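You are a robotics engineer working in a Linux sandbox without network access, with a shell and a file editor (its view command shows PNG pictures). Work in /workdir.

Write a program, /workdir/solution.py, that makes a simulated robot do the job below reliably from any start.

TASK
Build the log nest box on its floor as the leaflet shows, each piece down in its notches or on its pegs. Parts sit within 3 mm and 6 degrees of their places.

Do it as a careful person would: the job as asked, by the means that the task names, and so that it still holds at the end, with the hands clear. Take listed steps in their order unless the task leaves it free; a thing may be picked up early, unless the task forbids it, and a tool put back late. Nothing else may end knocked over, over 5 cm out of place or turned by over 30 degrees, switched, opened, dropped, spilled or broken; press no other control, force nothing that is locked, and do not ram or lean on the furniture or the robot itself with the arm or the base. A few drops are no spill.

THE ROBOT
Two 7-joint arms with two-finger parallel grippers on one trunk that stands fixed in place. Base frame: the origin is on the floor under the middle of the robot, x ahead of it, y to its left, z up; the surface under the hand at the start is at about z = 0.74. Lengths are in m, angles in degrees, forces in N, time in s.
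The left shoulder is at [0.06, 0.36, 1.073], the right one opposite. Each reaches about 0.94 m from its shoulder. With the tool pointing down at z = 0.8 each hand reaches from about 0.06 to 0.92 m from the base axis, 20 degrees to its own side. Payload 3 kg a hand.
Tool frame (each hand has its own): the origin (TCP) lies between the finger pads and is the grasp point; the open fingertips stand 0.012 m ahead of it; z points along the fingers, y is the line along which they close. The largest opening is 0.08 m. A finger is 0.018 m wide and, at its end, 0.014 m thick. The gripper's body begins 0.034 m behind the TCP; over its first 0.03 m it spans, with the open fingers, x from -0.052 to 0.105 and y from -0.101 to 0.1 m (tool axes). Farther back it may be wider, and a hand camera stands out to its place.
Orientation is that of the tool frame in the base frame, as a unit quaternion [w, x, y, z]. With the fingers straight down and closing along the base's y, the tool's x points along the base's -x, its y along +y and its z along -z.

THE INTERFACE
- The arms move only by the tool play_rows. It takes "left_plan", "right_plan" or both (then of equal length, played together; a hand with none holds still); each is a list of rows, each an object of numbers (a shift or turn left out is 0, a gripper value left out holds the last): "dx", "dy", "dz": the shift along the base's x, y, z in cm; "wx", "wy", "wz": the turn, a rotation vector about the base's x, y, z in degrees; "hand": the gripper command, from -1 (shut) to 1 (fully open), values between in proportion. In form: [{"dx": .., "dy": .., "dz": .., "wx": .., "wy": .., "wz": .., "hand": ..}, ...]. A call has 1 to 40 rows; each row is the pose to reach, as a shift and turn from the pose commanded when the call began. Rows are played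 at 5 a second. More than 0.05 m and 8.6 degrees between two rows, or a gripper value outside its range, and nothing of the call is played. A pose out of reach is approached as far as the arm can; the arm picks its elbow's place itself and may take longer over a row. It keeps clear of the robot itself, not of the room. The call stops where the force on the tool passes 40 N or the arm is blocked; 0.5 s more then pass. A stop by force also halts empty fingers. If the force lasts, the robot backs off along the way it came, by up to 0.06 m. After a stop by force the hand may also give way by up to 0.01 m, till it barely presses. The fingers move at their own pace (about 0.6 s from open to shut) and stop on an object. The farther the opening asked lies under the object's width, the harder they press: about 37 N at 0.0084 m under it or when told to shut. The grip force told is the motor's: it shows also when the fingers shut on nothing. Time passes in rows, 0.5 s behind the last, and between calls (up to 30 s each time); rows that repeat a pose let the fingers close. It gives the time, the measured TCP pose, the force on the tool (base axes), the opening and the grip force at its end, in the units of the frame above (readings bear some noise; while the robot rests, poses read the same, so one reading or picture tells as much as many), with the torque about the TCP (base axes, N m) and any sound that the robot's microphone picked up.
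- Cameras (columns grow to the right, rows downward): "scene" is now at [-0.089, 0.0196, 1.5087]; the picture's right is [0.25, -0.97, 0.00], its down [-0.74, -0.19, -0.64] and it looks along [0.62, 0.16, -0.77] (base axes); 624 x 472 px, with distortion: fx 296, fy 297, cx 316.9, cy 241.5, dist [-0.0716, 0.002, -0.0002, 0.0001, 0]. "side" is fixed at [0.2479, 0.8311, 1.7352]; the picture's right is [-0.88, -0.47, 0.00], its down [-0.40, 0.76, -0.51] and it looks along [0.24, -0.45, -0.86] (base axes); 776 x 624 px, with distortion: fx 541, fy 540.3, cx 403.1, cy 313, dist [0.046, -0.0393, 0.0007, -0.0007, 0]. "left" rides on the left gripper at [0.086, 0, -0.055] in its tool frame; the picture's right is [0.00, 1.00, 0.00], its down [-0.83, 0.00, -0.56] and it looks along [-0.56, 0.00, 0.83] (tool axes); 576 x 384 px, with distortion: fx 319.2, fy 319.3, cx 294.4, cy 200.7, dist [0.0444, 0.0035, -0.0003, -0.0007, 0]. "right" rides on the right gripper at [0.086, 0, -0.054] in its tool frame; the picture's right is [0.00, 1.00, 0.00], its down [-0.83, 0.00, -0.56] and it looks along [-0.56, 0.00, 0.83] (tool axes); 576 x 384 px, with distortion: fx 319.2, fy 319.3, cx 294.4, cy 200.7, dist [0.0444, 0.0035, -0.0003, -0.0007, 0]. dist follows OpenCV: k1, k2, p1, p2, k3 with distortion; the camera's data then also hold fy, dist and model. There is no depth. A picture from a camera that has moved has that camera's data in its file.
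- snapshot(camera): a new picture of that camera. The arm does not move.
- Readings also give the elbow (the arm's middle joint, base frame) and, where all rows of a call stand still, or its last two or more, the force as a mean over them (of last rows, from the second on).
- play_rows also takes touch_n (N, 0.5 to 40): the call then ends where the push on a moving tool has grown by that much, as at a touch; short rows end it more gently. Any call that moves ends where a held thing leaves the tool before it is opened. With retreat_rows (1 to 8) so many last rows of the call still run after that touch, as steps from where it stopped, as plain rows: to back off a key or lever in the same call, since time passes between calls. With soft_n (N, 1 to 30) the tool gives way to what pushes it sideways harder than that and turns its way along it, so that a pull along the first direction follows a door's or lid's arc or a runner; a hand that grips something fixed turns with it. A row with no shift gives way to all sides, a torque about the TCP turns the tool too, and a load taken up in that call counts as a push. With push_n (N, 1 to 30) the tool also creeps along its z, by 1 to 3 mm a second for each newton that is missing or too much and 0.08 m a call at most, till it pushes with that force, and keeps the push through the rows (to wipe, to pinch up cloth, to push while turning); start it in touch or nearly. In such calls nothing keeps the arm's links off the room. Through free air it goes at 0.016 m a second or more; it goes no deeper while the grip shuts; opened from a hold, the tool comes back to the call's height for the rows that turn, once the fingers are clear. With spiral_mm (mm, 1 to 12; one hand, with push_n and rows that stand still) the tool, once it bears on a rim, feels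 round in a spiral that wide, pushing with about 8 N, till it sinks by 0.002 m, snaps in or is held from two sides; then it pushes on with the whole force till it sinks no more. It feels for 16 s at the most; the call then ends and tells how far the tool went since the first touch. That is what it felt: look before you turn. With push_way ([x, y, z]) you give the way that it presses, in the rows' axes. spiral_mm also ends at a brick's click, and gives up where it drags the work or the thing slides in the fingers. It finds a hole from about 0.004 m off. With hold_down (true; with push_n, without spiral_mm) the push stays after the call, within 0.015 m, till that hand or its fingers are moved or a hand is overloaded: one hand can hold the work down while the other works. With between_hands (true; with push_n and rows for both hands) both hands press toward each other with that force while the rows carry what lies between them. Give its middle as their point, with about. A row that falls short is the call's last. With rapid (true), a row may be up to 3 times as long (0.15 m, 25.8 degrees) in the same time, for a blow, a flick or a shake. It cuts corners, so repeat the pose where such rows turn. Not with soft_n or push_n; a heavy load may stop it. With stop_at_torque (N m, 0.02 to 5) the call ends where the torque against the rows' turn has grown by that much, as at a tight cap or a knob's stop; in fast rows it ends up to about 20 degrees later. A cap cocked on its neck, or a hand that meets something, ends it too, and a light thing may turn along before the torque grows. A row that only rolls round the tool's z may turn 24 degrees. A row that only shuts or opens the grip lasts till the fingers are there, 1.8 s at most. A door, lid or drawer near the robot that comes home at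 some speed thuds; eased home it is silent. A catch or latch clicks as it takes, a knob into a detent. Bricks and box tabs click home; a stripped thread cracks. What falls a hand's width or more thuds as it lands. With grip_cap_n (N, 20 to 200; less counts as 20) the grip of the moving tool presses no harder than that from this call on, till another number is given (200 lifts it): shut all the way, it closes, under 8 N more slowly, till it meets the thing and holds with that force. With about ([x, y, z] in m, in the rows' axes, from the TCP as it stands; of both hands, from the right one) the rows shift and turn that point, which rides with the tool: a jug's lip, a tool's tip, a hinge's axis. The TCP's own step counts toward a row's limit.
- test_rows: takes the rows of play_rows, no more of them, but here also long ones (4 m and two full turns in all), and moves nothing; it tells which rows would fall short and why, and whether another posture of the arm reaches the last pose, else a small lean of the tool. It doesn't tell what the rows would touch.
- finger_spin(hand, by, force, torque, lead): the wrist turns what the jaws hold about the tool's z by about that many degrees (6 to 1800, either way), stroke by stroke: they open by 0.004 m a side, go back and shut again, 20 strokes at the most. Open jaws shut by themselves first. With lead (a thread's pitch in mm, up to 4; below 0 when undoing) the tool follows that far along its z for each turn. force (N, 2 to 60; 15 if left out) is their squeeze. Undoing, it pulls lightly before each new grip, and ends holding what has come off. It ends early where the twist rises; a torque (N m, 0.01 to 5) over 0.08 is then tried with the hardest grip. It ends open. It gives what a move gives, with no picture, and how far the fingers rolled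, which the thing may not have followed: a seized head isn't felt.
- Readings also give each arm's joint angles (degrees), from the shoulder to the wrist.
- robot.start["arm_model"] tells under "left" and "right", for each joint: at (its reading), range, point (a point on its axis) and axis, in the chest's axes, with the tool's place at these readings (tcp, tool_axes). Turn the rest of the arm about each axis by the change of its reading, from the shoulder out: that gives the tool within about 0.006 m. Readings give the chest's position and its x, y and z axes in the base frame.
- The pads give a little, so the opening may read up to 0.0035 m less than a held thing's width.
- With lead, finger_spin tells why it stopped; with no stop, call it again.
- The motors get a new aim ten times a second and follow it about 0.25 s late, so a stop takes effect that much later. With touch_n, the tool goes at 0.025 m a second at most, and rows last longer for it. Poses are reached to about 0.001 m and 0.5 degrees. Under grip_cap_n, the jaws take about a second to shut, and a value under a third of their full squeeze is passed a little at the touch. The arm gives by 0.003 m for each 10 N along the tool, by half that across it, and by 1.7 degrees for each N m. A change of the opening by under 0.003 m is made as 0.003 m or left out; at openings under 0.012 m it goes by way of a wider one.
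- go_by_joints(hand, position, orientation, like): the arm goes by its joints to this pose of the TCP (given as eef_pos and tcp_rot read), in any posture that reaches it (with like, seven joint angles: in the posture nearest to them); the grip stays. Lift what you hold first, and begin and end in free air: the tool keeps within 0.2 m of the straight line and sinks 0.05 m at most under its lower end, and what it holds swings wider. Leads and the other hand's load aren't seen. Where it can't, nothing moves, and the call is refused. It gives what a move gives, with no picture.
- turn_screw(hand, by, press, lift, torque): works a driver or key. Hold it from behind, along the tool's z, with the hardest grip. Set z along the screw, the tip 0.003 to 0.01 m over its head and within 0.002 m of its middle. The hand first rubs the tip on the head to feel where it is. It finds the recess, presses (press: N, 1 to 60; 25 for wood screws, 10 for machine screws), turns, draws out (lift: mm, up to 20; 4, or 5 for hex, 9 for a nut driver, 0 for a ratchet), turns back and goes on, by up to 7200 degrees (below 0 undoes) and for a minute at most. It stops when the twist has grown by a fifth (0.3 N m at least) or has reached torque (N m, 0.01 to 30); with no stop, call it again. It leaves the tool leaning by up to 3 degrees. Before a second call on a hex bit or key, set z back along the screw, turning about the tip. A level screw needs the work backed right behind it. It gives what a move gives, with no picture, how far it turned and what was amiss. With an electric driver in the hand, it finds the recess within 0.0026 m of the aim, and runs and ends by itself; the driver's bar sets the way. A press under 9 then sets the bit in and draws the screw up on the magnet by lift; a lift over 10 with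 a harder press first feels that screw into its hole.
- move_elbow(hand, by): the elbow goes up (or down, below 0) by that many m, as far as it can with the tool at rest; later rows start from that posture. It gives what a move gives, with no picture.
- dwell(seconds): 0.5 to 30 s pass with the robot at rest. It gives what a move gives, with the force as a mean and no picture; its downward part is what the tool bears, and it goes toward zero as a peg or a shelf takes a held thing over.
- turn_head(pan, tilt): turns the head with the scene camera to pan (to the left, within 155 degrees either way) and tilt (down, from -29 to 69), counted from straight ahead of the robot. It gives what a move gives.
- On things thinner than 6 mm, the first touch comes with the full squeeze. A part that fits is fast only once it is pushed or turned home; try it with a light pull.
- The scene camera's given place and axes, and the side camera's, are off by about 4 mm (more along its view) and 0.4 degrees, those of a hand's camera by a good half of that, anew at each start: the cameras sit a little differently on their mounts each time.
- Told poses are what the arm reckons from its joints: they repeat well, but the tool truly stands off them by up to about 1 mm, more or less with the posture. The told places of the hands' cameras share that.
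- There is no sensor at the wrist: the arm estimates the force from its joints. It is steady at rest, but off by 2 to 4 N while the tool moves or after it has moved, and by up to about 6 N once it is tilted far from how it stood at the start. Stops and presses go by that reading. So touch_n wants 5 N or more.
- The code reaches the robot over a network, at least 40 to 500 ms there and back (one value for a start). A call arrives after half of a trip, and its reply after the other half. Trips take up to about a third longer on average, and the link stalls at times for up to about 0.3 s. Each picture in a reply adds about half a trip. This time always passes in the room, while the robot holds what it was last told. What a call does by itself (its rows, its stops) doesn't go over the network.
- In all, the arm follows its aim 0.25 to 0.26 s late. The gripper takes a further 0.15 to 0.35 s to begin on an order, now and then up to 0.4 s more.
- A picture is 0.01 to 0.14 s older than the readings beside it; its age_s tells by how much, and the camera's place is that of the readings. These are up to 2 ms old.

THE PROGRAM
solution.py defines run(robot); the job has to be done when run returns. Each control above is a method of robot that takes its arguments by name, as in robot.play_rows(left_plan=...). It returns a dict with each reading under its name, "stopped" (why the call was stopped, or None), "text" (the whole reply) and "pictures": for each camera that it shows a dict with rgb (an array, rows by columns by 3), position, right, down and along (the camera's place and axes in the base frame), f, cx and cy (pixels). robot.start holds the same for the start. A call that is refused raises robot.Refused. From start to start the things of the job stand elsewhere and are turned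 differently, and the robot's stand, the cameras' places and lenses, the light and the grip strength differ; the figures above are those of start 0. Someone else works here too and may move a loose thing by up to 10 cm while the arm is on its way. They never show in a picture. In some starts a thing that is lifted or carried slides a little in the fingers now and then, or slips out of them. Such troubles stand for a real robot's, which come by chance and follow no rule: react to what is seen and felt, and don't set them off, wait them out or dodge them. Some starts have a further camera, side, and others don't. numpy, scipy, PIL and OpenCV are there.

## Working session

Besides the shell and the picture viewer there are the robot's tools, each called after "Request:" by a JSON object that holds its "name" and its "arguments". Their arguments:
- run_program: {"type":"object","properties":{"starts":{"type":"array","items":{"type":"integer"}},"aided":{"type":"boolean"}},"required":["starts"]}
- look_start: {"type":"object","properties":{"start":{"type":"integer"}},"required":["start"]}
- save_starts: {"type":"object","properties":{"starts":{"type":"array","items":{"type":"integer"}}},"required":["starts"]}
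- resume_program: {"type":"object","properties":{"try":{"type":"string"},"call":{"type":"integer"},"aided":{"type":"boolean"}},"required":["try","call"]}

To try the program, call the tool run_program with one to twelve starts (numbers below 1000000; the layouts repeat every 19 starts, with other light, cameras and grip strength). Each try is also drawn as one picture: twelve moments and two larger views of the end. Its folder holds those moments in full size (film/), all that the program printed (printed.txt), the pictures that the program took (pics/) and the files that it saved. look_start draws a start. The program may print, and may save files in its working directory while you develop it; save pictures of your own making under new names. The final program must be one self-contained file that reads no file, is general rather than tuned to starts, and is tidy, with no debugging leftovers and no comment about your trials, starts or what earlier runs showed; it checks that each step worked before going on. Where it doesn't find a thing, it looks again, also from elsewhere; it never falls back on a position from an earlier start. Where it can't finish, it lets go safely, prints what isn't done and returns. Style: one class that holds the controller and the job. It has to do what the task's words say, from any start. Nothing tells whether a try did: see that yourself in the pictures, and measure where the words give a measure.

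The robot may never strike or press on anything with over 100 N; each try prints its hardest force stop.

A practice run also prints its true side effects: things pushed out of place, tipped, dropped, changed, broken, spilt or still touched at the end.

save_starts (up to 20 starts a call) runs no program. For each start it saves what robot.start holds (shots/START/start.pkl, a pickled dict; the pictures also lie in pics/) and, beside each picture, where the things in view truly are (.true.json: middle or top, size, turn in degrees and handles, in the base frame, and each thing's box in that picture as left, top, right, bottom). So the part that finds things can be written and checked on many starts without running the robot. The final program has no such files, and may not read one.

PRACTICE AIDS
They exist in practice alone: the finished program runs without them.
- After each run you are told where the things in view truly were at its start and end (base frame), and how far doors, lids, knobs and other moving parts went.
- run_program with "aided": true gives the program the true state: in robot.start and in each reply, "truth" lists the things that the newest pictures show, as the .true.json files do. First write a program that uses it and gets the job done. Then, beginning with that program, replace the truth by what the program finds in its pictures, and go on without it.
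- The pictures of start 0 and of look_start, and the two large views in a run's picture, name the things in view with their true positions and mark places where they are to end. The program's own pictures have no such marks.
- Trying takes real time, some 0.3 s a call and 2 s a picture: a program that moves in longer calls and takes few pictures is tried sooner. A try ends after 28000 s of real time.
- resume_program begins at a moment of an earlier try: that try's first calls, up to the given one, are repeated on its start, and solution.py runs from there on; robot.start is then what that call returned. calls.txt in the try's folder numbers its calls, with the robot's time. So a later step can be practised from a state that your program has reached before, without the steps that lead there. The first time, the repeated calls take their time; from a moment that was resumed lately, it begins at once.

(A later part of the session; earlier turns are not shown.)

```bash
cd /workdir; cat src/c_arm.py src/d_job.py
```

```text
# ---------------------------------------------------------------- the hand and its ways to hold a part

DOWN = np.diag([-1.0, 1.0, -1.0, 1.0])
WRIST_BACK, WRIST_ASIDE, ARM_LENGTH = 0.207, 0.088, 0.714
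# kind: width, height of the grasp point, and its shifts towards the hand's camera to build and to fetch with (mm)
GRASPS = {
    "long log": (22, 4.5, (18, 30, 4, 40, -15), (-35, 85, -85)),
    "short log": (22, 4.5, (3, 14, 24, -12, -24), (67, -67)),
    "ridge": (22, 4.5, (18, 30, 40, -18), (-35, 85, -85)),
    "gable": (22, 51, (0,), ()),
    "roof": (14, 19.5, (0, 15, -15, 28), ()),
    "chimney": (20, 19, (0,), ()),
}
# kind: width, place along the part's upright (mm) and turn (degrees) of the grips for one that lies on its side
SIDE_GRASPS = {"gable": [(56, 28, 0)], "chimney": [(20, 16, 0), (43, 21.5, 90)]}


@cache
def turns(kind):
    """The turns about its own upright that leave a part looking the same."""
    return [frame(yaw=yaw) for yaw in range(0, 360, 30 if kind == "chimney" else 180)]


def hand_boxes(shut, opening):
    """The hand as columns along the tool's z (mm): from x, to x, from |y|, to |y|, and how far ahead each reaches."""
    inner, outer = shut / 2, opening / 2
    fingers = [(-9, 9, inner, outer + 14, 12), (-10, 10, inner, outer + 20, -7), (-11, 11, inner, outer + 27, -14)]
    body = [(-35, 35, -1, 104, -31), (-55, -30, -1, 21, -42), (30, 116, -1, 21, -41), (-98, 98, -1, 98, -102)]
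    return np.array(fingers + body)


def gap_to(cloud, tool, boxes):
    """The least distance (mm, 40 at most) between the hand's columns and the cloud."""
    local = apply(inv(tool), cloud) / MM
    local = local[(abs(local[:, :2]) < 160).all(1) & (local[:, 2] < boxes[:, 4].max() + 40)]
    x, y, z = local[:, :1], abs(local[:, 1:2]), local[:, 2:]
    x0, x1, y0, y1, ahead = boxes.T
    return np.maximum.reduce([x0 - x, x - x1, np.where(y0 < 0, -99, y0 - y), y - y1, z - ahead]).min(initial=40)


def gap_to_table(tool, boxes):
    corners = np.array([(x, y, b[4]) for b in boxes for x in b[:2] for y in (b[3], -b[3])]) * MM
    return (apply(tool, corners)[:, 2].min() - TABLE) / MM


def grips_from_above(width, height, shifts, ends=(), rolls=()):
    """Grips with the hand upright, pitched or rolled. A rough one serves to fetch a part, not to build with."""
    for (rank, shift), pitch, roll in product(enumerate(shifts + ends), (0, 12, -12, 22, -22, 32, 42), (0, *rolls)):
        lean = frame(-shift * MM, 0, 0 if roll else height * MM, roll=roll) @ frame(pitch=pitch)
        tilt = np.radians(abs(pitch))
        back = 9 * np.tan(tilt) - 12 * (1 / np.cos(tilt) - 1)
        if roll:
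            back += height + roll ** 2 / 100 + abs(roll) / 7
        rough = bool(roll or shift in ends)
        cost = 0.4 * rank + abs(pitch) / 8 + abs(roll) / 2 + 8 * rough
        yield Record(pose=lean @ frame(z=back * MM) @ DOWN, width=width, cost=cost, rough=rough)


@cache
def grips(kind, rough=False):
    """Ways to hold a part, upright or fallen, the plainest first. Each has the tool's pose in the part's frame."""
    found = list(grips_from_above(*GRASPS[kind], (7, -7, 12, -12, 16, -16, 20, -20) if kind in LOGS else ()))
    for lie in lies(kind)[1:]:
        if kind in LOGS:
            found += [changed(grip, pose=inv(lie) @ grip.pose, rough=True) for grip in found if grip.pose[2, 2] < -0.5]
        for width, height, yaw in SIDE_GRASPS.get(kind, ()):
            found += [changed(grip, pose=frame(z=height * MM) @ inv(lie) @ frame(yaw=yaw) @ grip.pose, rough=True)
                      for grip in grips_from_above(width, 4.5, (0,))]
    for pitch in (45, -45, 60, -60) if kind == "chimney" else ():
        pose = frame(z=14 * MM, pitch=pitch) @ frame(z=7.5 * MM) @ DOWN
        found.append(Record(pose=pose, width=20, cost=5, rough=False))
    clear = [grip for grip in cheapest(found) if rough or not grip.rough
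             if gap_to(SHAPES[kind].cloud, grip.pose, hand_boxes(grip.width + 12, grip.width + 12)) > 0.8]
    return [changed(grip, hand=hand) for grip in clear for hand in HANDS]


def make_hold(grip, pose, opening, berth):
    """A grip on a part at that pose, with the fingers' opening and the cost of the hand's berth there."""
    return Record(grip=grip, pose=pose, opening=opening, berth=berth, cost=grip.cost + berth)


def grips_of(holds):
    return list({id(hold.grip): hold.grip for hold in holds}.values())


def fingertips(part):
    """Tool poses, in the part's level frame, that set the shut fingertips on a broad face, each with its lean."""
    points = apply(lie_of(part), part.shape.cloud)
    middle, top, end = points[:, 1].mean(), points[abs(points[:, 0]) > 5 * MM, 2].max(), points[:, 0].max() - 12 * MM
    spots = [(x, middle, top) for x in ((20 * MM, -20 * MM, end, -end) if part.kind in LOGS else (0,))]
    if part.kind == "roof":
        spots = [(0, side * 32 * MM, 6 * MM) for side in (1, -1)]
    for spot, yaw, pitch in product(spots, range(0, 360, 90), (0, 28, -28, 42, -42)):
        tips = frame(*spot, yaw, pitch) @ frame(-9 * np.sign(pitch) * MM, 0, 12 * MM) @ DOWN
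        if gap_to(points, raised(tips, 2), hand_boxes(0, 0)) > 0:
            yield tips, abs(pitch)


def slides(part):
    """Paths, in its level frame, along which fingertips on its top can drag a part without tipping it over."""
    flat = part.kind == "roof" or (part.kind == "gable" and lie_of(part) is not UPRIGHT)
    paths = [np.linspace(0, axis * length, 13) for axis in np.eye(3)[: 1 + flat] for length in (12, 30, 60)]
    if part.kind in LOGS:
        # dragged straight sideways a log would roll, so it goes in a zigzag
        paths.append(np.linspace(0, [0, 20, 0], 33) + np.outer(np.resize([0, 5, 10, 5, 0, -5, -10, -5], 33), [1, 0, 0]))
    return [sign * path * MM for path in paths for sign in (1, -1)]


def second_grip(part):
    """How the second hand takes a log or a gable over from the hand that found it on its side."""
    return frame(55 * MM, 0, part.shape.low[2] + 17.5 * MM, pitch=45) @ DOWN


def meeting(part, grip):
    """Where a part is handed over: before the chest, with each hand leaning in from its own side."""
    first, second = grip.pose[:3, 2], second_grip(part)[:3, 2]
    left, up = (second - first) * (1 if grip.hand == "left" else -1), -first - second
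    pose = np.eye(4)
    pose[:3, :3] = [axis / norm(axis) for axis in (np.cross(left, up), left, up)]
    return frame(0.46, 0, TABLE + 0.32, pitch=-25) @ pose


def backed(tool, distance):
    return tool @ frame(z=-distance * MM)


# ---------------------------------------------------------------- the controller and the job

# outward bearing, radius and lean of the hand for the overview; it also waits at the first
LOOKOUTS = ((42, 0.38, 16), (0, 0.38, 24), (-46, 0.4, 20), (-34, 0.67, 8), (-12, 0.67, 8), (10, 0.67, 8), (32, 0.67, 8))
WAITING_JOINTS = [-20, -21, -20, 136, -6, 80, 6]
MOST_SETBACKS, MOST_MOVES, HOPELESS = 7, 20, 40
# height, lengthwise and crosswise shift (mm) from which a piece is lowered, one after the other till it goes down
ATTEMPTS = ((22, 0, 0), (32, 0, 0), (28, 2.5, 0), (32, -2.5, 0), (28, 0, 1.5), (32, 0, -1.5), (28, 5, 0), (32, -5, 0))
# kind: between which heights (mm) over its place a piece that has stopped is pressed, with what turns (degrees) and how
WIGGLE, STILL = (0, 0, 0, 1, 1.5, 1.5, 0, -1.5, -1.5, -1, 0, 0), (0,) * 9
PRESSES = {
    **dict.fromkeys(LOGS, [(2, 5, WIGGLE, {"push_n": 8})]),
    "gable": [(1.1, 5, WIGGLE, {"push_n": 8})],
    "chimney": [(7, 18, STILL, {"push_n": 9}), (7, 18, STILL, {"push_n": 9, "spiral_mm": 3})],
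}
ON_TABLE = spread(8, 8, 0.4, 0.05, 0.05, 4)
ANYHOW = spread(8, 8, 6, 15, 5, 5)
HOUSE = spread(2, 2, 0.6, 0.08, 0.08, 0.7)
IN_PLACE = spread(2, 2, 3, 2, 2, 1.5)
PLAY = spread(1, 1, 0.01, 0.001, 0.001, 0.5)


def leeway(part):
    """How far a loose part may be from where it was last seen."""
    return IN_PLACE if askew(part) else np.kron(np.eye(2), abs(lie_of(part)[:3, :3].T)) @ ON_TABLE


class NestBoxBuilder:
    """Finds the parts, and builds them up piece by piece. What goes amiss raises a RuntimeError and is tried anew."""

    def __init__(self, robot):
        self.robot = robot
        self.readings = robot.start
        self.troubles = (RuntimeError, ValueError, robot.Refused)
        arms = robot.start["arm_model"]
        self.shoulders = {h: np.add(robot.start["chest position"], arms[h]["point"][0]) for h in HANDS}
        self.wrist_middles = {h: np.mean(arms[h]["range"][6]) * np.sign(arms[h]["axis"][6][2]) for h in HANDS}
        self.mounts = {hand: np.eye(4) for hand in HANDS}
        self.calibrated = False
        self.house = []
        self.strays = []
        self.aim = np.eye(4)
        self.loose = []
        self.fixtures = []
        self.ground = None
        self.held = None
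        self.reaching = None
        self.mishaps = []
        self.setbacks = 0

    # ------------------------------------------------------------ moving

    def tool(self, hand):
        pose = frame(*self.readings[hand + "_eef_pos"])
        pose[:3, :3] = Rotation.from_quat(np.roll(self.readings[hand + "_tcp_rot"], -1)).as_matrix()
        return pose

    def width(self, hand):
        return self.readings[hand + "_width"] / MM

    def polar(self, hand, tool):
        """A tool pose seen from the shoulder: bearing, radius, height, twist against the bearing, and two leans."""
        x, y, _ = tool[:3, 3] - self.shoulders[hand]
        bearing, middle = np.degrees(np.arctan2(y, x)), self.wrist_middles[hand]
        turned = tool @ DOWN
        yaw = np.degrees(np.arctan2(turned[1, 0] - turned[0, 1], turned[0, 0] + turned[1, 1]))
        lean = np.degrees(untwist(frame(yaw=-yaw) @ turned)[3:5])
        turn = (yaw - bearing - middle + 180) % 360 - 180 + middle
        return np.array([bearing, np.hypot(x, y), tool[2, 3], turn, *lean])

    def from_polar(self, hand, polar):
        bearing, radius, z, yaw, *lean = polar
        return (frame(*self.shoulders[hand][:2], z, bearing) @ frame(radius, yaw=yaw)
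                @ twist(np.r_[0, 0, 0, np.radians(lean), 0]) @ DOWN)

    def stretch(self, hand, tool):
        """How far the wrist has to be from the shoulder."""
        x, y, z = apply(inv(tool), self.shoulders[hand])
        return np.hypot(np.hypot(x, y) - WRIST_ASIDE, z + WRIST_BACK)

    def strain(self, hand, tool):
        """How awkward a pose is for the arm; infinite out of reach."""
        stretch = self.stretch(hand, tool)
        if not 0.2 < stretch < ARM_LENGTH - 0.004:
            return np.inf
        yaw, *lean = self.polar(hand, tool)[3:]
        if abs(yaw - self.wrist_middles[hand]) > 152 + norm(lean) / 3:
            return np.inf
        return 0.03 / (ARM_LENGTH - stretch) + max(0.25 - stretch, 0) * 80 + (yaw / 130) ** 2

    def arm_gap(self, hand, tool, cloud):
        """The least distance (mm) from the cloud to the forearm, which keeps above the wrist's line to the shoulder."""
        wrist = apply(tool, np.array([0, 0, -WRIST_BACK]))
        arm, tall = self.shoulders[hand] - wrist, cloud[cloud[:, 2] > wrist[2] - 0.13] - wrist
        return norm(tall - np.outer(np.clip(tall @ arm / (arm @ arm), 0, 1), arm), axis=1).min(initial=1) / MM - 80

    def rows(self, hand, poses, opening=None):
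        start, rows, last = self.tool(hand), [], np.zeros(3)
        for pose in poses:
            turn = Rotation.from_matrix(pose[:3, :3] @ start[:3, :3].T).as_rotvec(degrees=True)
            last = min(turn, turn * (1 - 360 / max(norm(turn), 1e-9)), key=lambda way: norm(way - last))
            row = dict(zip(("dx", "dy", "dz", "wx", "wy", "wz"), np.r_[(pose - start)[:3, 3] * 100, last].tolist()))
            rows.append(row if opening is None else {**row, "hand": float(np.clip(opening / 40 - 1, -1, 1))})
        return {hand + "_plan": rows}

    def play(self, hand, poses, opening=None, **options):
        """Plays the poses, and tells whether they were played to the end."""
        poses = [*poses, poses[-1]]
        for chunk in np.array_split(poses, -(-len(poses) // 40)):
            self.readings = self.robot.play_rows(**self.rows(hand, chunk, opening), **options)
            if self.held and self.width(self.held.hand) < self.held.width - 6:
                kind, self.held = self.held.part.kind, None
                raise RuntimeError(f"the {kind} left the fingers")
            if self.readings["stopped"]:
                return False
        return True

    def move(self, hand, goal):
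        """Moves straight to the goal, by touch if that lies lower, and makes up once for what it falls short."""
        for _ in range(2):
            start = self.tool(hand)
            length, angle = apart(start, goal)
            count = int(max(length / 0.03, angle / 6)) + 1
            way = untwist(inv(start) @ goal)
            guard = {"touch_n": 8} if start[2, 3] - goal[2, 3] > 0.02 else {}
            if not self.play(hand, [start @ twist(way * (k + 1) / count) for k in range(count)], **guard):
                break
            if apart(self.tool(hand), goal)[0] < 3 * MM:
                return
        raise RuntimeError(f"the {hand} hand did not get where it should")

    def withdraw(self, hand, way=None):
        """Draws the hand back that way, or else along its fingers, gently at first."""
        tool = self.tool(hand)
        self.play(hand, [raised(tool, far, -tool[:3, 2] if way is None else way) for far in (3, 9, 18, 32, 52, 74, 90)])
        self.reaching = None

    def set_fingers(self, hand, opening):
        return self.play(hand, [self.tool(hand)] * 2, opening)

    def scene(self):
        return self.house + self.loose + self.fixtures

    def route(self, hand, start, goal, load=None):
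        """Poses that lead over everything, swinging about the shoulder; None if there is no clear way."""
        cloud = cloud_of(without(self.scene(), load and load.part))
        boxes = hand_boxes(0, 50)
        if load:
            local = apply(inv(load.seat), load.part.shape.cloud) / MM
            boxes = np.vstack([boxes] + [(cut[0, 0], cut[-1, 0], -1, abs(cut[:, 1]).max(), cut[:, 2].max())
                                         for cut in np.array_split(local[local[:, 0].argsort()], 6)])
        a, b = self.polar(hand, start), self.polar(hand, goal)
        wanted = min(28, *(gap_to(cloud, pose, boxes) - 2 for pose in (start, goal)))
        farthest = max(ARM_LENGTH - 0.006, *(self.stretch(hand, pose) for pose in (start, goal))) + 0.002
        ways = product(np.arange(0, 0.25, 0.03), (1, 0.62, 0.5, 0.38))
        for rise, radius in sorted(ways, key=lambda way: way[0] - way[1] / 4):
            nodes = np.array([a, a, a, b, b, b])
            nodes[1:5, 2] = np.maximum(nodes[1:5, 2], min(a[2], b[2]) + rise)
            nodes[2:4, 1] = np.minimum(nodes[2:4, 1], radius)
            poses = []
            for one, other in zip(nodes, nodes[1:]):
                way = abs(other - one)
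                length = norm([np.radians(way[0]) * max(one[1], other[1]), way[1], way[2]])
                count = int(np.ceil(max(length / 0.042, norm([abs((other - one)[[0, 3]].sum()), *way[4:]]) / 7)))
                poses += [self.from_polar(hand, one + (other - one) * (k + 1) / count) for k in range(count)]
            if all(self.stretch(hand, pose) < farthest and gap_to(cloud, pose, boxes) >= wanted
                   and self.arm_gap(hand, pose, cloud) > 0 and gap_to_table(pose, boxes) > 10 for pose in poses):
                return poses or [goal]
        return None

    def travel(self, hand, goal, opening=None, exact=True):
        load = self.held if self.held and self.held.hand == hand else None
        poses = self.route(hand, self.tool(hand), goal, load)
        if poses is None:
            raise RuntimeError(f"no clear way for the {hand} hand")
        if not self.play(hand, poses, None if load else opening):
            raise RuntimeError(f"the {hand} hand was stopped on its way ({self.readings['stopped']})")
        if exact and apart(self.tool(hand), goal)[0] > 3 * MM:
            self.move(hand, goal)

    def wound_up(self, hand):
        """Whether the shoulder's first and third joints have turned against each other."""
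        joints = self.readings[hand + "_joint angles"]
        return abs(joints[0] - joints[2]) > 45

    def lookout(self, hand, bearing, radius, lean):
        return self.from_polar(hand, (bearing * np.sign(self.shoulders[hand][1]), radius, TABLE + 0.34, 0, 0, lean))

    def park(self, hand):
        """Takes the hand out of the way, and unwinds the arm there if it can."""
        goal = self.lookout(hand, *LOOKOUTS[0])
        if apart(self.tool(hand), goal)[0] > 0.01:
            self.travel(hand, goal, 80, exact=False)
        if self.wound_up(hand):
            orientation = np.roll(Rotation.from_matrix(goal[:3, :3]).as_quat(), 1).tolist()
            with suppress(self.robot.Refused):
                self.readings = self.robot.go_by_joints(hand=hand, position=goal[:3, 3].tolist(),
                                                        orientation=orientation, like=WAITING_JOINTS)

    # ------------------------------------------------------------ looking

    def look(self, hand):
        picture = self.robot.snapshot(camera=hand)["pictures"][hand]
        view = make_view(picture, hand, self.tool(hand), self.width(hand) * MM)
        view.pose = view.told @ self.mounts[hand]
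        return view

    def look_from(self, hand, poses):
        self.park(other_than(hand))
        views = []
        for pose in poses:
            self.travel(hand, pose, 80, exact=False)
            views.append(self.look(hand))
            views[-1].colours = colours(views[-1])
        return views

    def overview(self):
        """Pictures of the whole table from both hands; after repeated setbacks they are taken from elsewhere."""
        sway = 6 * (max(self.setbacks - 1, 0) % 3)
        places = [(bearing - sway, radius, lean) for bearing, radius, lean in LOOKOUTS]
        return [view for hand in HANDS for view in self.look_from(hand, [self.lookout(hand, *at) for at in places])]

    def nearer_hand(self, spot):
        return min(HANDS, key=lambda hand: norm(self.shoulders[hand] - spot))

    def close_views(self, hand, spot, back=0.0):
        """Pictures from two sides, and so far back, of a spot or of the nearest one that the hand can get over."""
        bearing, radius = self.polar(hand, frame(*spot[:2]))[:2]
        height, cloud = cloud_of(self.house)[:, 2].max() + 0.12 + back, cloud_of(self.scene())
        over = self.from_polar(hand, (bearing, np.clip(radius, 0.36, 0.68), height, 0, 0, 0))[:3, 3]
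        poses = [frame(*over, bearing + yaw) @ frame(-back, pitch=8) @ DOWN for yaw in (-80, 80)]
        return self.look_from(hand, [pose for pose in poses if self.berth(hand, pose, 80, cloud)[0] < 3])
```

```bash
cd /workdir; sed -n 1,330p src/e_job.py
```

```text
    def survey(self):
        """Finds the table, the leaflet, the house and the loose parts anew."""
        views = self.overview()
        self.ground = find_ground(views)
        self.fixtures = [find_leaflet(views, self.ground)]
        self.ground *= 1 - hull_of(height_map(self.fixtures) > 20 * MM, 0)
        guesses = [part for part in candidates(views, SECTIONS, 0.45) if self.ground[cells(part.pose[:3, 3])]]
        if not self.calibrated:
            likeliest = []
            for part in guesses:
                if len(likeliest) < 14 and not clashes(part, likeliest):
                    likeliest.append(part)
            fit(views, [([part], ON_TABLE) for part in likeliest], self.fixtures, (6, 5, 4, 3, 2, 2), self.mounts)
        self.loose = []
        self.find_house(views)
        self.find_loose(views, [part for part in guesses if part.kind != "floor"])
        if not self.calibrated:
            self.calibrate(views)
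        self.find_missing(views)
        self.check_top(views)
        self.find_rolls(views)
        self.find_ridge(views)

    def calibrate(self, views):
        """Finds how each camera truly sits on its hand."""
        for hand in HANDS[::-1]:
            middle = self.shoulders[hand][:2] * [1, 0.6] + [0.42, 0]
            spots = [part.pose[:2, 3] for part in self.house + self.loose]
            views += self.close_views(hand, min(spots, key=lambda spot: norm(spot - middle)))
        bodies = [([part], leeway(part)) for part in self.house + self.loose]
        fit(views, bodies, self.scene(), (8, 5, 3, 2, 2, 2), self.mounts)
        self.calibrated = True

    def house_at(self, pose, count):
        """The floor, lying flat at that place, with so many pieces on it."""
        floor = resting("floor", *pose[:2, 3], heading(pose))
        return [make_part("floor", floor)] + [make_part(kind, floor @ place) for kind, place in STEPS[:count]]

    def pieces_to_come(self):
        return self.house_at(self.house[0].pose, len(STEPS))[len(self.house):]

    def find_house(self, views):
        """Finds the house, near its last place if it has one, with the next piece if that has come to sit."""
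        poses = [floor.pose for floor in candidates(views, ["floor"], 0.15) if self.ground[cells(floor.pose[:3, 3])]
                 if not self.house or distance(floor, self.house[0]) < 0.15][:5]
        poses += [floor.pose @ frame(x, y) for floor, x, y in product(self.house[:1], *[(0, -0.012, 0.012)] * 2)]
        options = []
        for pose in poses:
            if self.house and pose[:3, 0] @ self.house[0].pose[:3, 0] < 0:
                pose = pose @ frame(yaw=180)
            house = self.house_at(pose, len(self.house[1:]))
            near = best_views(views, house[0])
            fit(near, [(house, ON_TABLE)], house + self.fixtures, (8, 6, 4, 3, 2))
            options.append((joint_agreement(near, house, house + self.fixtures), house))
        score, house = max(options, key=lambda option: option[0], default=(0, None))
        if score < 0.5:
            raise RuntimeError("the floor was not found")
        self.house = house
        self.house += [piece for piece in self.pieces_to_come()[:1] if self.sits(views, piece)]

    def sits(self, views, piece):
        """Whether the pictures show a piece of the house in its place, rather than what lies under it."""
        seen, near, scene = changed(piece), best_views(views, piece), without(self.scene(), piece)
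        fit(near, [([seen], IN_PLACE)], scene, (5, 4, 3, 2))
        return (astray(seen, piece.pose).max() < 4 * MM
                and agreement(near, seen, scene)[0] > bareness(near, piece, without(self.house, piece), scene) + 0.25)

    def check_top(self, views):
        """Strikes pieces off the top of the house that no longer sit, provided that they are found elsewhere."""
        house, loose, missing = self.house, list(self.loose), self.missing()
        for count in range(1, len(house))[-2:]:
            if not self.sits(views, house[count]):
                self.house = house[:count]
                self.find_missing(views)
                if self.missing() - missing:
                    self.house, self.loose = house, loose
                return

    def missing(self):
        """How many parts of each sort are needed and not found yet."""
        return Counter(map(sort_of, self.pieces_to_come())) - Counter(map(sort_of, self.loose))

    def find_loose(self, views, guesses):
        """Finds the parts that stand on the table, and logs that lie on their sides."""
        bars = [*product(("long log", "short log"), lies("long log")[:2]), ("gable", UPRIGHT)]
        found = []
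        for guess in guesses:
            if clashes(guess, self.scene() + found):
                continue
            options = [make_part(kind, resting(kind, *guess.pose[:2, 3], heading(guess.pose), lie))
                       for kind, lie in (bars if SECTIONS[guess.kind][0] == "wood" else [(guess.kind, UPRIGHT)])]
            best = likeliest_fit(views, options, leeway, self.scene() + found)
            if best.likeness > 0.72:
                found.append(best)
        for part in sorted(found, key=lambda part: -part.likeness):
            if self.missing()[part.kind]:
                self.loose.append(part)

    def find_missing(self, views):
        """Seeks the missing parts in any pose; failing that, looks closely where things went amiss and at the house."""
        spots = [self.house[0].pose[:3, 3], *self.mishaps[-1:]]
        while self.missing():
            if any([self.find_fallen(views, kind) for kind in self.missing()]):
                continue
            if not spots:
                break
            spot = spots.pop()
            views += self.close_views(self.nearer_hand(spot), spot)

    def find_fallen(self, views, kind):
        """Seeks one more part of that kind, also leaning in the next piece's place, and tells whether it found one."""
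        guesses = fallen_guesses(views, kind, self.scene(), self.ground)
        guesses += [make_part(kind, raised(piece.pose, lift) @ frame(roll=roll)) for piece in self.pieces_to_come()[:1]
                    for lift, roll in product((2, 8), range(-21, 22, 7)) if sort_of(piece) == kind]
        part = likeliest_fit(views, guesses, lambda part: ANYHOW, self.scene())
        if part.likeness < 0.62 or not self.ground[cells(part.pose[:3, 3])]:
            return False
        if not askew(part):
            part.pose = settled(part)
            fit(best_views(views, part), [([part], leeway(part))], self.scene(), (4, 3, 2))
        self.loose.append(part)
        return True

    def find_rolls(self, views):
        """Tells the logs that have come to rest on an edge from those that lie on a face."""
        for log in [part for part in self.loose if part.kind in LOGS and part.likeness < 0.82]:
            options = [changed(log, pose=raised(log.pose, 1) @ frame(roll=roll)) for roll in (45, -45)]
            rolled = likeliest_fit(views, options, lambda part: ANYHOW, without(self.scene(), log))
            if rolled.likeness > log.likeness + 0.05:
                log.pose = rolled.pose

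    def find_ridge(self, views):
        """Tells the ridge from the long logs by its peg. In doubt, it looks closely at the likeliest two."""
        if any(piece.kind == "ridge" for piece in self.house):
            return
        options = [Record(log=log, pose=pose) for log in self.loose if log.kind == "long log"
                   for pose in [log.pose, log.pose @ frame(roll=180)][: 1 if lie_of(log) is UPRIGHT else 2]]

        def score(option):
            return peg_likeness(views, option.pose, without(self.scene(), option.log))

        rivals = sorted(options, key=score)[-2:]
        if len(rivals) == 2 and score(rivals[1]) < score(rivals[0]) + 0.2:
            for spot in (rival.pose[:3, 3] for rival in rivals):
                views += self.close_views(self.nearer_hand(spot), spot)
        best = max(options, key=score, default=None)
        if best and score(best) > (0.42 if self.missing()["long log"] else 0):
            best.log.kind, best.log.shape, best.log.pose = "ridge", SHAPES["ridge"], best.pose

    # ------------------------------------------------------------ planning

    def berth(self, hand, tool, width, cloud):
        """What it costs to have the hand there with that width between its fingers, and the opening that suits best."""
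        best = (np.inf, None)
        strain = np.inf if tool[2, 2] > -0.45 else max(self.strain(hand, pose) for pose in (tool, backed(tool, 90)))
        if strain < np.inf and self.arm_gap(hand, tool, cloud) > 0:
            strain += 4 * min(sum(norm(tool[:3, 3] - spot) < 0.02 for spot in self.mishaps), 2)
            for play in (1.5, 2.5, 3.5, 5, 8):
                boxes = hand_boxes(width, width + 2 * play)
                gap = gap_to(cloud, tool, boxes)
                if gap < 1 or gap_to_table(tool, boxes) < 0.4:
                    break
                best = min(best, (strain + 6 / (gap + 0.5) + 4 / play, width + 2 * play))
        return best

    def holds(self, part, obstacles, ways):
        """How those of the grips that can do so hold the part where it is."""
        cloud = cloud_of([other for other in without(obstacles, part) if distance(other, part) < 0.45])
        for grip, turn in product(ways, turns(part.kind)):
            cost, opening = self.berth(grip.hand, part.pose @ turn @ grip.pose, grip.width, cloud)
            if opening:
                yield make_hold(grip, part.pose @ turn, opening, cost)

    def effort(self, part, obstacles):
        """The cost of the best way to take a part up; HOPELESS at most."""
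        holds = islice(self.holds(part, obstacles, grips(part.kind, True)), 12)
        return min([HOPELESS, *(hold.cost for hold in holds)])

    def make_plan(self, act, part, take, goal, cost=0.0, **more):
        """A plan to take a part by that hold and bring it to the goal; up is the way in which it comes off there."""
        plan = Record(act=act, part=part, start=take.pose, goal=goal, up=UP, cost=take.cost + cost,
                      hand=take.grip.hand, grip=take.grip.pose, seat=take.grip.pose,
                      width=take.grip.width, opening=take.opening, release=take.opening)
        return changed(plan, **more)

    def carries(self, act, part, takes, goal, **more):
        """The plans that bring a part from one of these holds to the goal."""
        puts = self.holds(make_part(part.kind, goal), without(self.scene(), part), grips_of(takes))
        return [self.make_plan(act, part, take, put.pose, put.berth, release=put.opening, **more)
                for put in puts for take in takes if take.grip is put.grip]

    def first_workable(self, plans):
        """The cheapest of the plans whose whole way is clear and within the arm's reach."""
        for plan in cheapest(plans, 25):
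            self.park(other_than(plan.hand))
            if self.wound_up(plan.hand) and not self.held:
                self.park(plan.hand)
            take, put = plan.start @ plan.grip, plan.goal @ plan.grip
            lifted = self.tool(plan.hand) if self.held else backed(take, 90)
            there = self.route(plan.hand, self.tool(plan.hand), lifted)
            across = self.route(plan.hand, lifted, raised(put, 70, plan.up), plan)
            if there and across:
                poses = there[::-5][::-1] + [take] + across[::5] + across[-1:] + [put]
                if not any("fall short" in key for key in self.robot.test_rows(**self.rows(plan.hand, poses))):
                    return plan
        return None

    def room(self, obstacles, rim=30):
        """A map of how far each cell is from the obstacles and from a strip (mm) along the table's rim."""
        free = cv2.erode(self.ground, np.ones((rim + 1, rim + 1))) * (height_map(obstacles) < 2 * MM)
        return cv2.distanceTransform(free.astype(np.uint8), cv2.DIST_L2, 5) * CELL

    def free_spots(self, part, lie, obstacles):
        """Places and headings on the open table for a part, roomy and near ones first."""
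        room, wanted = self.room(obstacles), 0.12 if part.kind == "gable" else 0.06
        places, spots = GRID[::12, ::12].reshape(-1, 2), []
        way = norm(places - part.pose[:2, 3], axis=1) + norm(places - self.house[0].pose[:2, 3], axis=1)
        for yaw in range(0, 180 if lie is UPRIGHT else 360, 30):
            footprint = apply(frame(yaw=yaw) @ lie, part.shape.cloud[::7])[:, :2]
            gap = room[cells(places[:, None] + footprint)].min(1)
            spots += [(way[i] - 15 * min(gap[i], wanted), *places[i], yaw) for i in np.flatnonzero(gap > 0.022)]
        return [spot[1:] for spot in sorted(spots)]

    def plans_aside(self, part, takes, act):
        """Plans that bring a part from these holds to where it can be taken at ease, even once the house has grown."""
        kind, to_come = part.kind, self.pieces_to_come()
        obstacles = without(self.scene(), part) + to_come
        puts = cheapest(put for piece in [piece for piece in to_come if piece.kind == kind][:1]
                        for put in self.holds(piece, self.house, grips(kind)))
        usable = grips_of(put for put in puts if put.cost < puts[0].cost + 8) or grips(kind)
        lie = min(lies(kind), key=lambda lie: (lie @ takes[0].grip.pose)[2, 2])
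        plans = []
        for spot in self.free_spots(part, lie, obstacles)[:1500]:
            later = make_part(kind, resting(kind, *spot, lie if kind == "chimney" else UPRIGHT))
            if options := self.carries(act, part, takes, resting(kind, *spot, lie)):
                if any(hold.berth < 2.5 for hold in self.holds(later, obstacles, usable[:20])):
                    plans.append(options)
            if len(plans) == 6:
                break
        return sum(plans, [])

    def plan_aside(self, part, rough=False):
        takes = cheapest(islice(self.holds(part, self.scene(), grips(part.kind, rough)), 30), 6)
        return takes and self.first_workable(self.plans_aside(part, takes, self.fetch))

    def plan_shove(self, part):
        """A plan to slide a part with the shut fingertips to where it is easier to take, or has more room."""
        others = without(self.scene(), part)
        room, taken, cloud, plans = self.room(others), self.room(others, 0) < 3 * MM, cloud_of(others), []

        def merit(shift):
            there = changed(part, pose=frame(*shift) @ part.pose)
            farness = min(norm((there.pose[:3, 3] - shoulder)[:2]) for shoulder in self.shoulders.values())
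            roominess = np.minimum(room[cells(cloud_of([there]))], 0.1).mean()
            return 200 * roominess - 600 * max(farness, 0.78) - self.effort(there, others)

        for path in (path @ level(part)[:3, :3].T for path in slides(part)):
            overlaps = taken[cells(cloud_of([part]) + path[:, None])].mean(1)
            if max(overlaps) > overlaps[0] + 0.01 or (gain := merit(path[-1]) - merit(path[0])) <= 0:
                continue
            for (tips, lean), hand in product(fingertips(part), HANDS):
                tool = level(part) @ tips
                cost = max(self.berth(hand, frame(*shift) @ tool, 0, cloud)[0] for shift in path[[0, 2, 6, -1]])
                if cost < np.inf:
                    grip = Record(hand=hand, pose=inv(part.pose) @ tool, width=0, cost=lean / 8 - gain)
                    take = make_hold(grip, part.pose, 0, cost)
                    plans.append(self.make_plan(self.shove, part, take, frame(*path[-1]) @ part.pose, path=path))
        return self.first_workable(plans)

    def plan_righting(self, part):
        """A plan that takes a fallen part a step towards standing upright on the table."""
        if askew(part):
            return self.plan_aside(part) or self.plan_aside(part, True)
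        plans = []
        ways = [grip for grip in grips(part.kind, True) if grip.pose[0, 2] > -0.01 and grip.pose[0, 3] < 6 * MM]
        for take in self.holds(part, self.scene(), ways):
            goal, hand = meeting(part, take.grip), take.grip.hand
            cost = self.strain(hand, goal @ take.grip.pose) + self.strain(other_than(hand), goal @ second_grip(part))
            plans.append(self.make_plan(self.hand_over, part, take, goal, cost, release=take.grip.width + 20))
        return self.first_workable(plans)

    def plan_access(self, parts):
        """A plan that moves one of the parts, or what hems it in, to a better place."""
        efforts = [self.effort(part, self.scene()) for part in parts]
        blockers = [other for part, effort in zip(parts, efforts) for other in without(self.loose, *parts)
                    if distance(part, other) < 0.2 and effort > self.effort(part, without(self.scene(), other)) + 4]
        plans = chain((self.plan_aside(part) for part in blockers + parts),
                      (self.plan_aside(part, True) for part in parts + blockers),
                      (self.plan_shove(part) for part in parts if part.kind != "chimney" and not askew(part)))
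        return next(filter(None, plans), None)

    def plan_building(self, parts, piece):
        """A plan that builds one of the parts in as that piece; those near the house go first."""
        plans = []
        for part in parts:
            takes = list(self.holds(part, self.scene(), grips(part.kind)))
            farness = 15 * min(distance(part, self.house[0]), 0.28)
            plans += [changed(plan, cost=plan.cost + farness) for plan in
                      self.carries(self.build_in, part, takes, piece.pose, up=piece.pose[:3, 2]) if plan.cost < 18]
        return self.first_workable(plans)

    def plan_next(self):
        """The next thing to do: right what has fallen, clear away what the house would hem in, or build."""
        fallen = [part for part in self.loose
                  if askew(part) or (lie_of(part) is not UPRIGHT and part.kind != "chimney")]
        for part in sorted(fallen, key=lambda part: -cloud_of([part])[:, 2].mean()):
            if plan := self.plan_righting(part) or self.plan_access([part]):
                return plan

        piece = self.pieces_to_come()[0]
        standing, grown = without(self.loose, *fallen), self.house + [piece] + self.fixtures
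        hemmed = [part for part in standing if distance(part, self.house[0]) < 0.3
                  and self.effort(part, grown) > min(self.effort(part, self.fixtures) + 3, HOPELESS / 2)]
        urgent = [part for part in hemmed if part.kind == piece.kind][:1]
        for part in without(hemmed, *urgent):
            if plan := self.plan_aside(part) or self.plan_access([part]):
                return plan
        for parts in (urgent, [part for part in standing if part.kind == piece.kind]):
            if plan := self.plan_building(parts, piece) or self.plan_access(parts):
                return plan
        raise RuntimeError(f"found no {piece.kind} that a hand can get at")

    # ------------------------------------------------------------ handling

    def lenience(self):
        """By how much the checks by eye ease after setbacks, since poor light may be to blame."""
        return 0.04 * min(self.setbacks, 4)

    def confirm(self, hand, part):
        """Looks whether a loose part and its neighbours lie as they should, and corrects the part's pose."""
```

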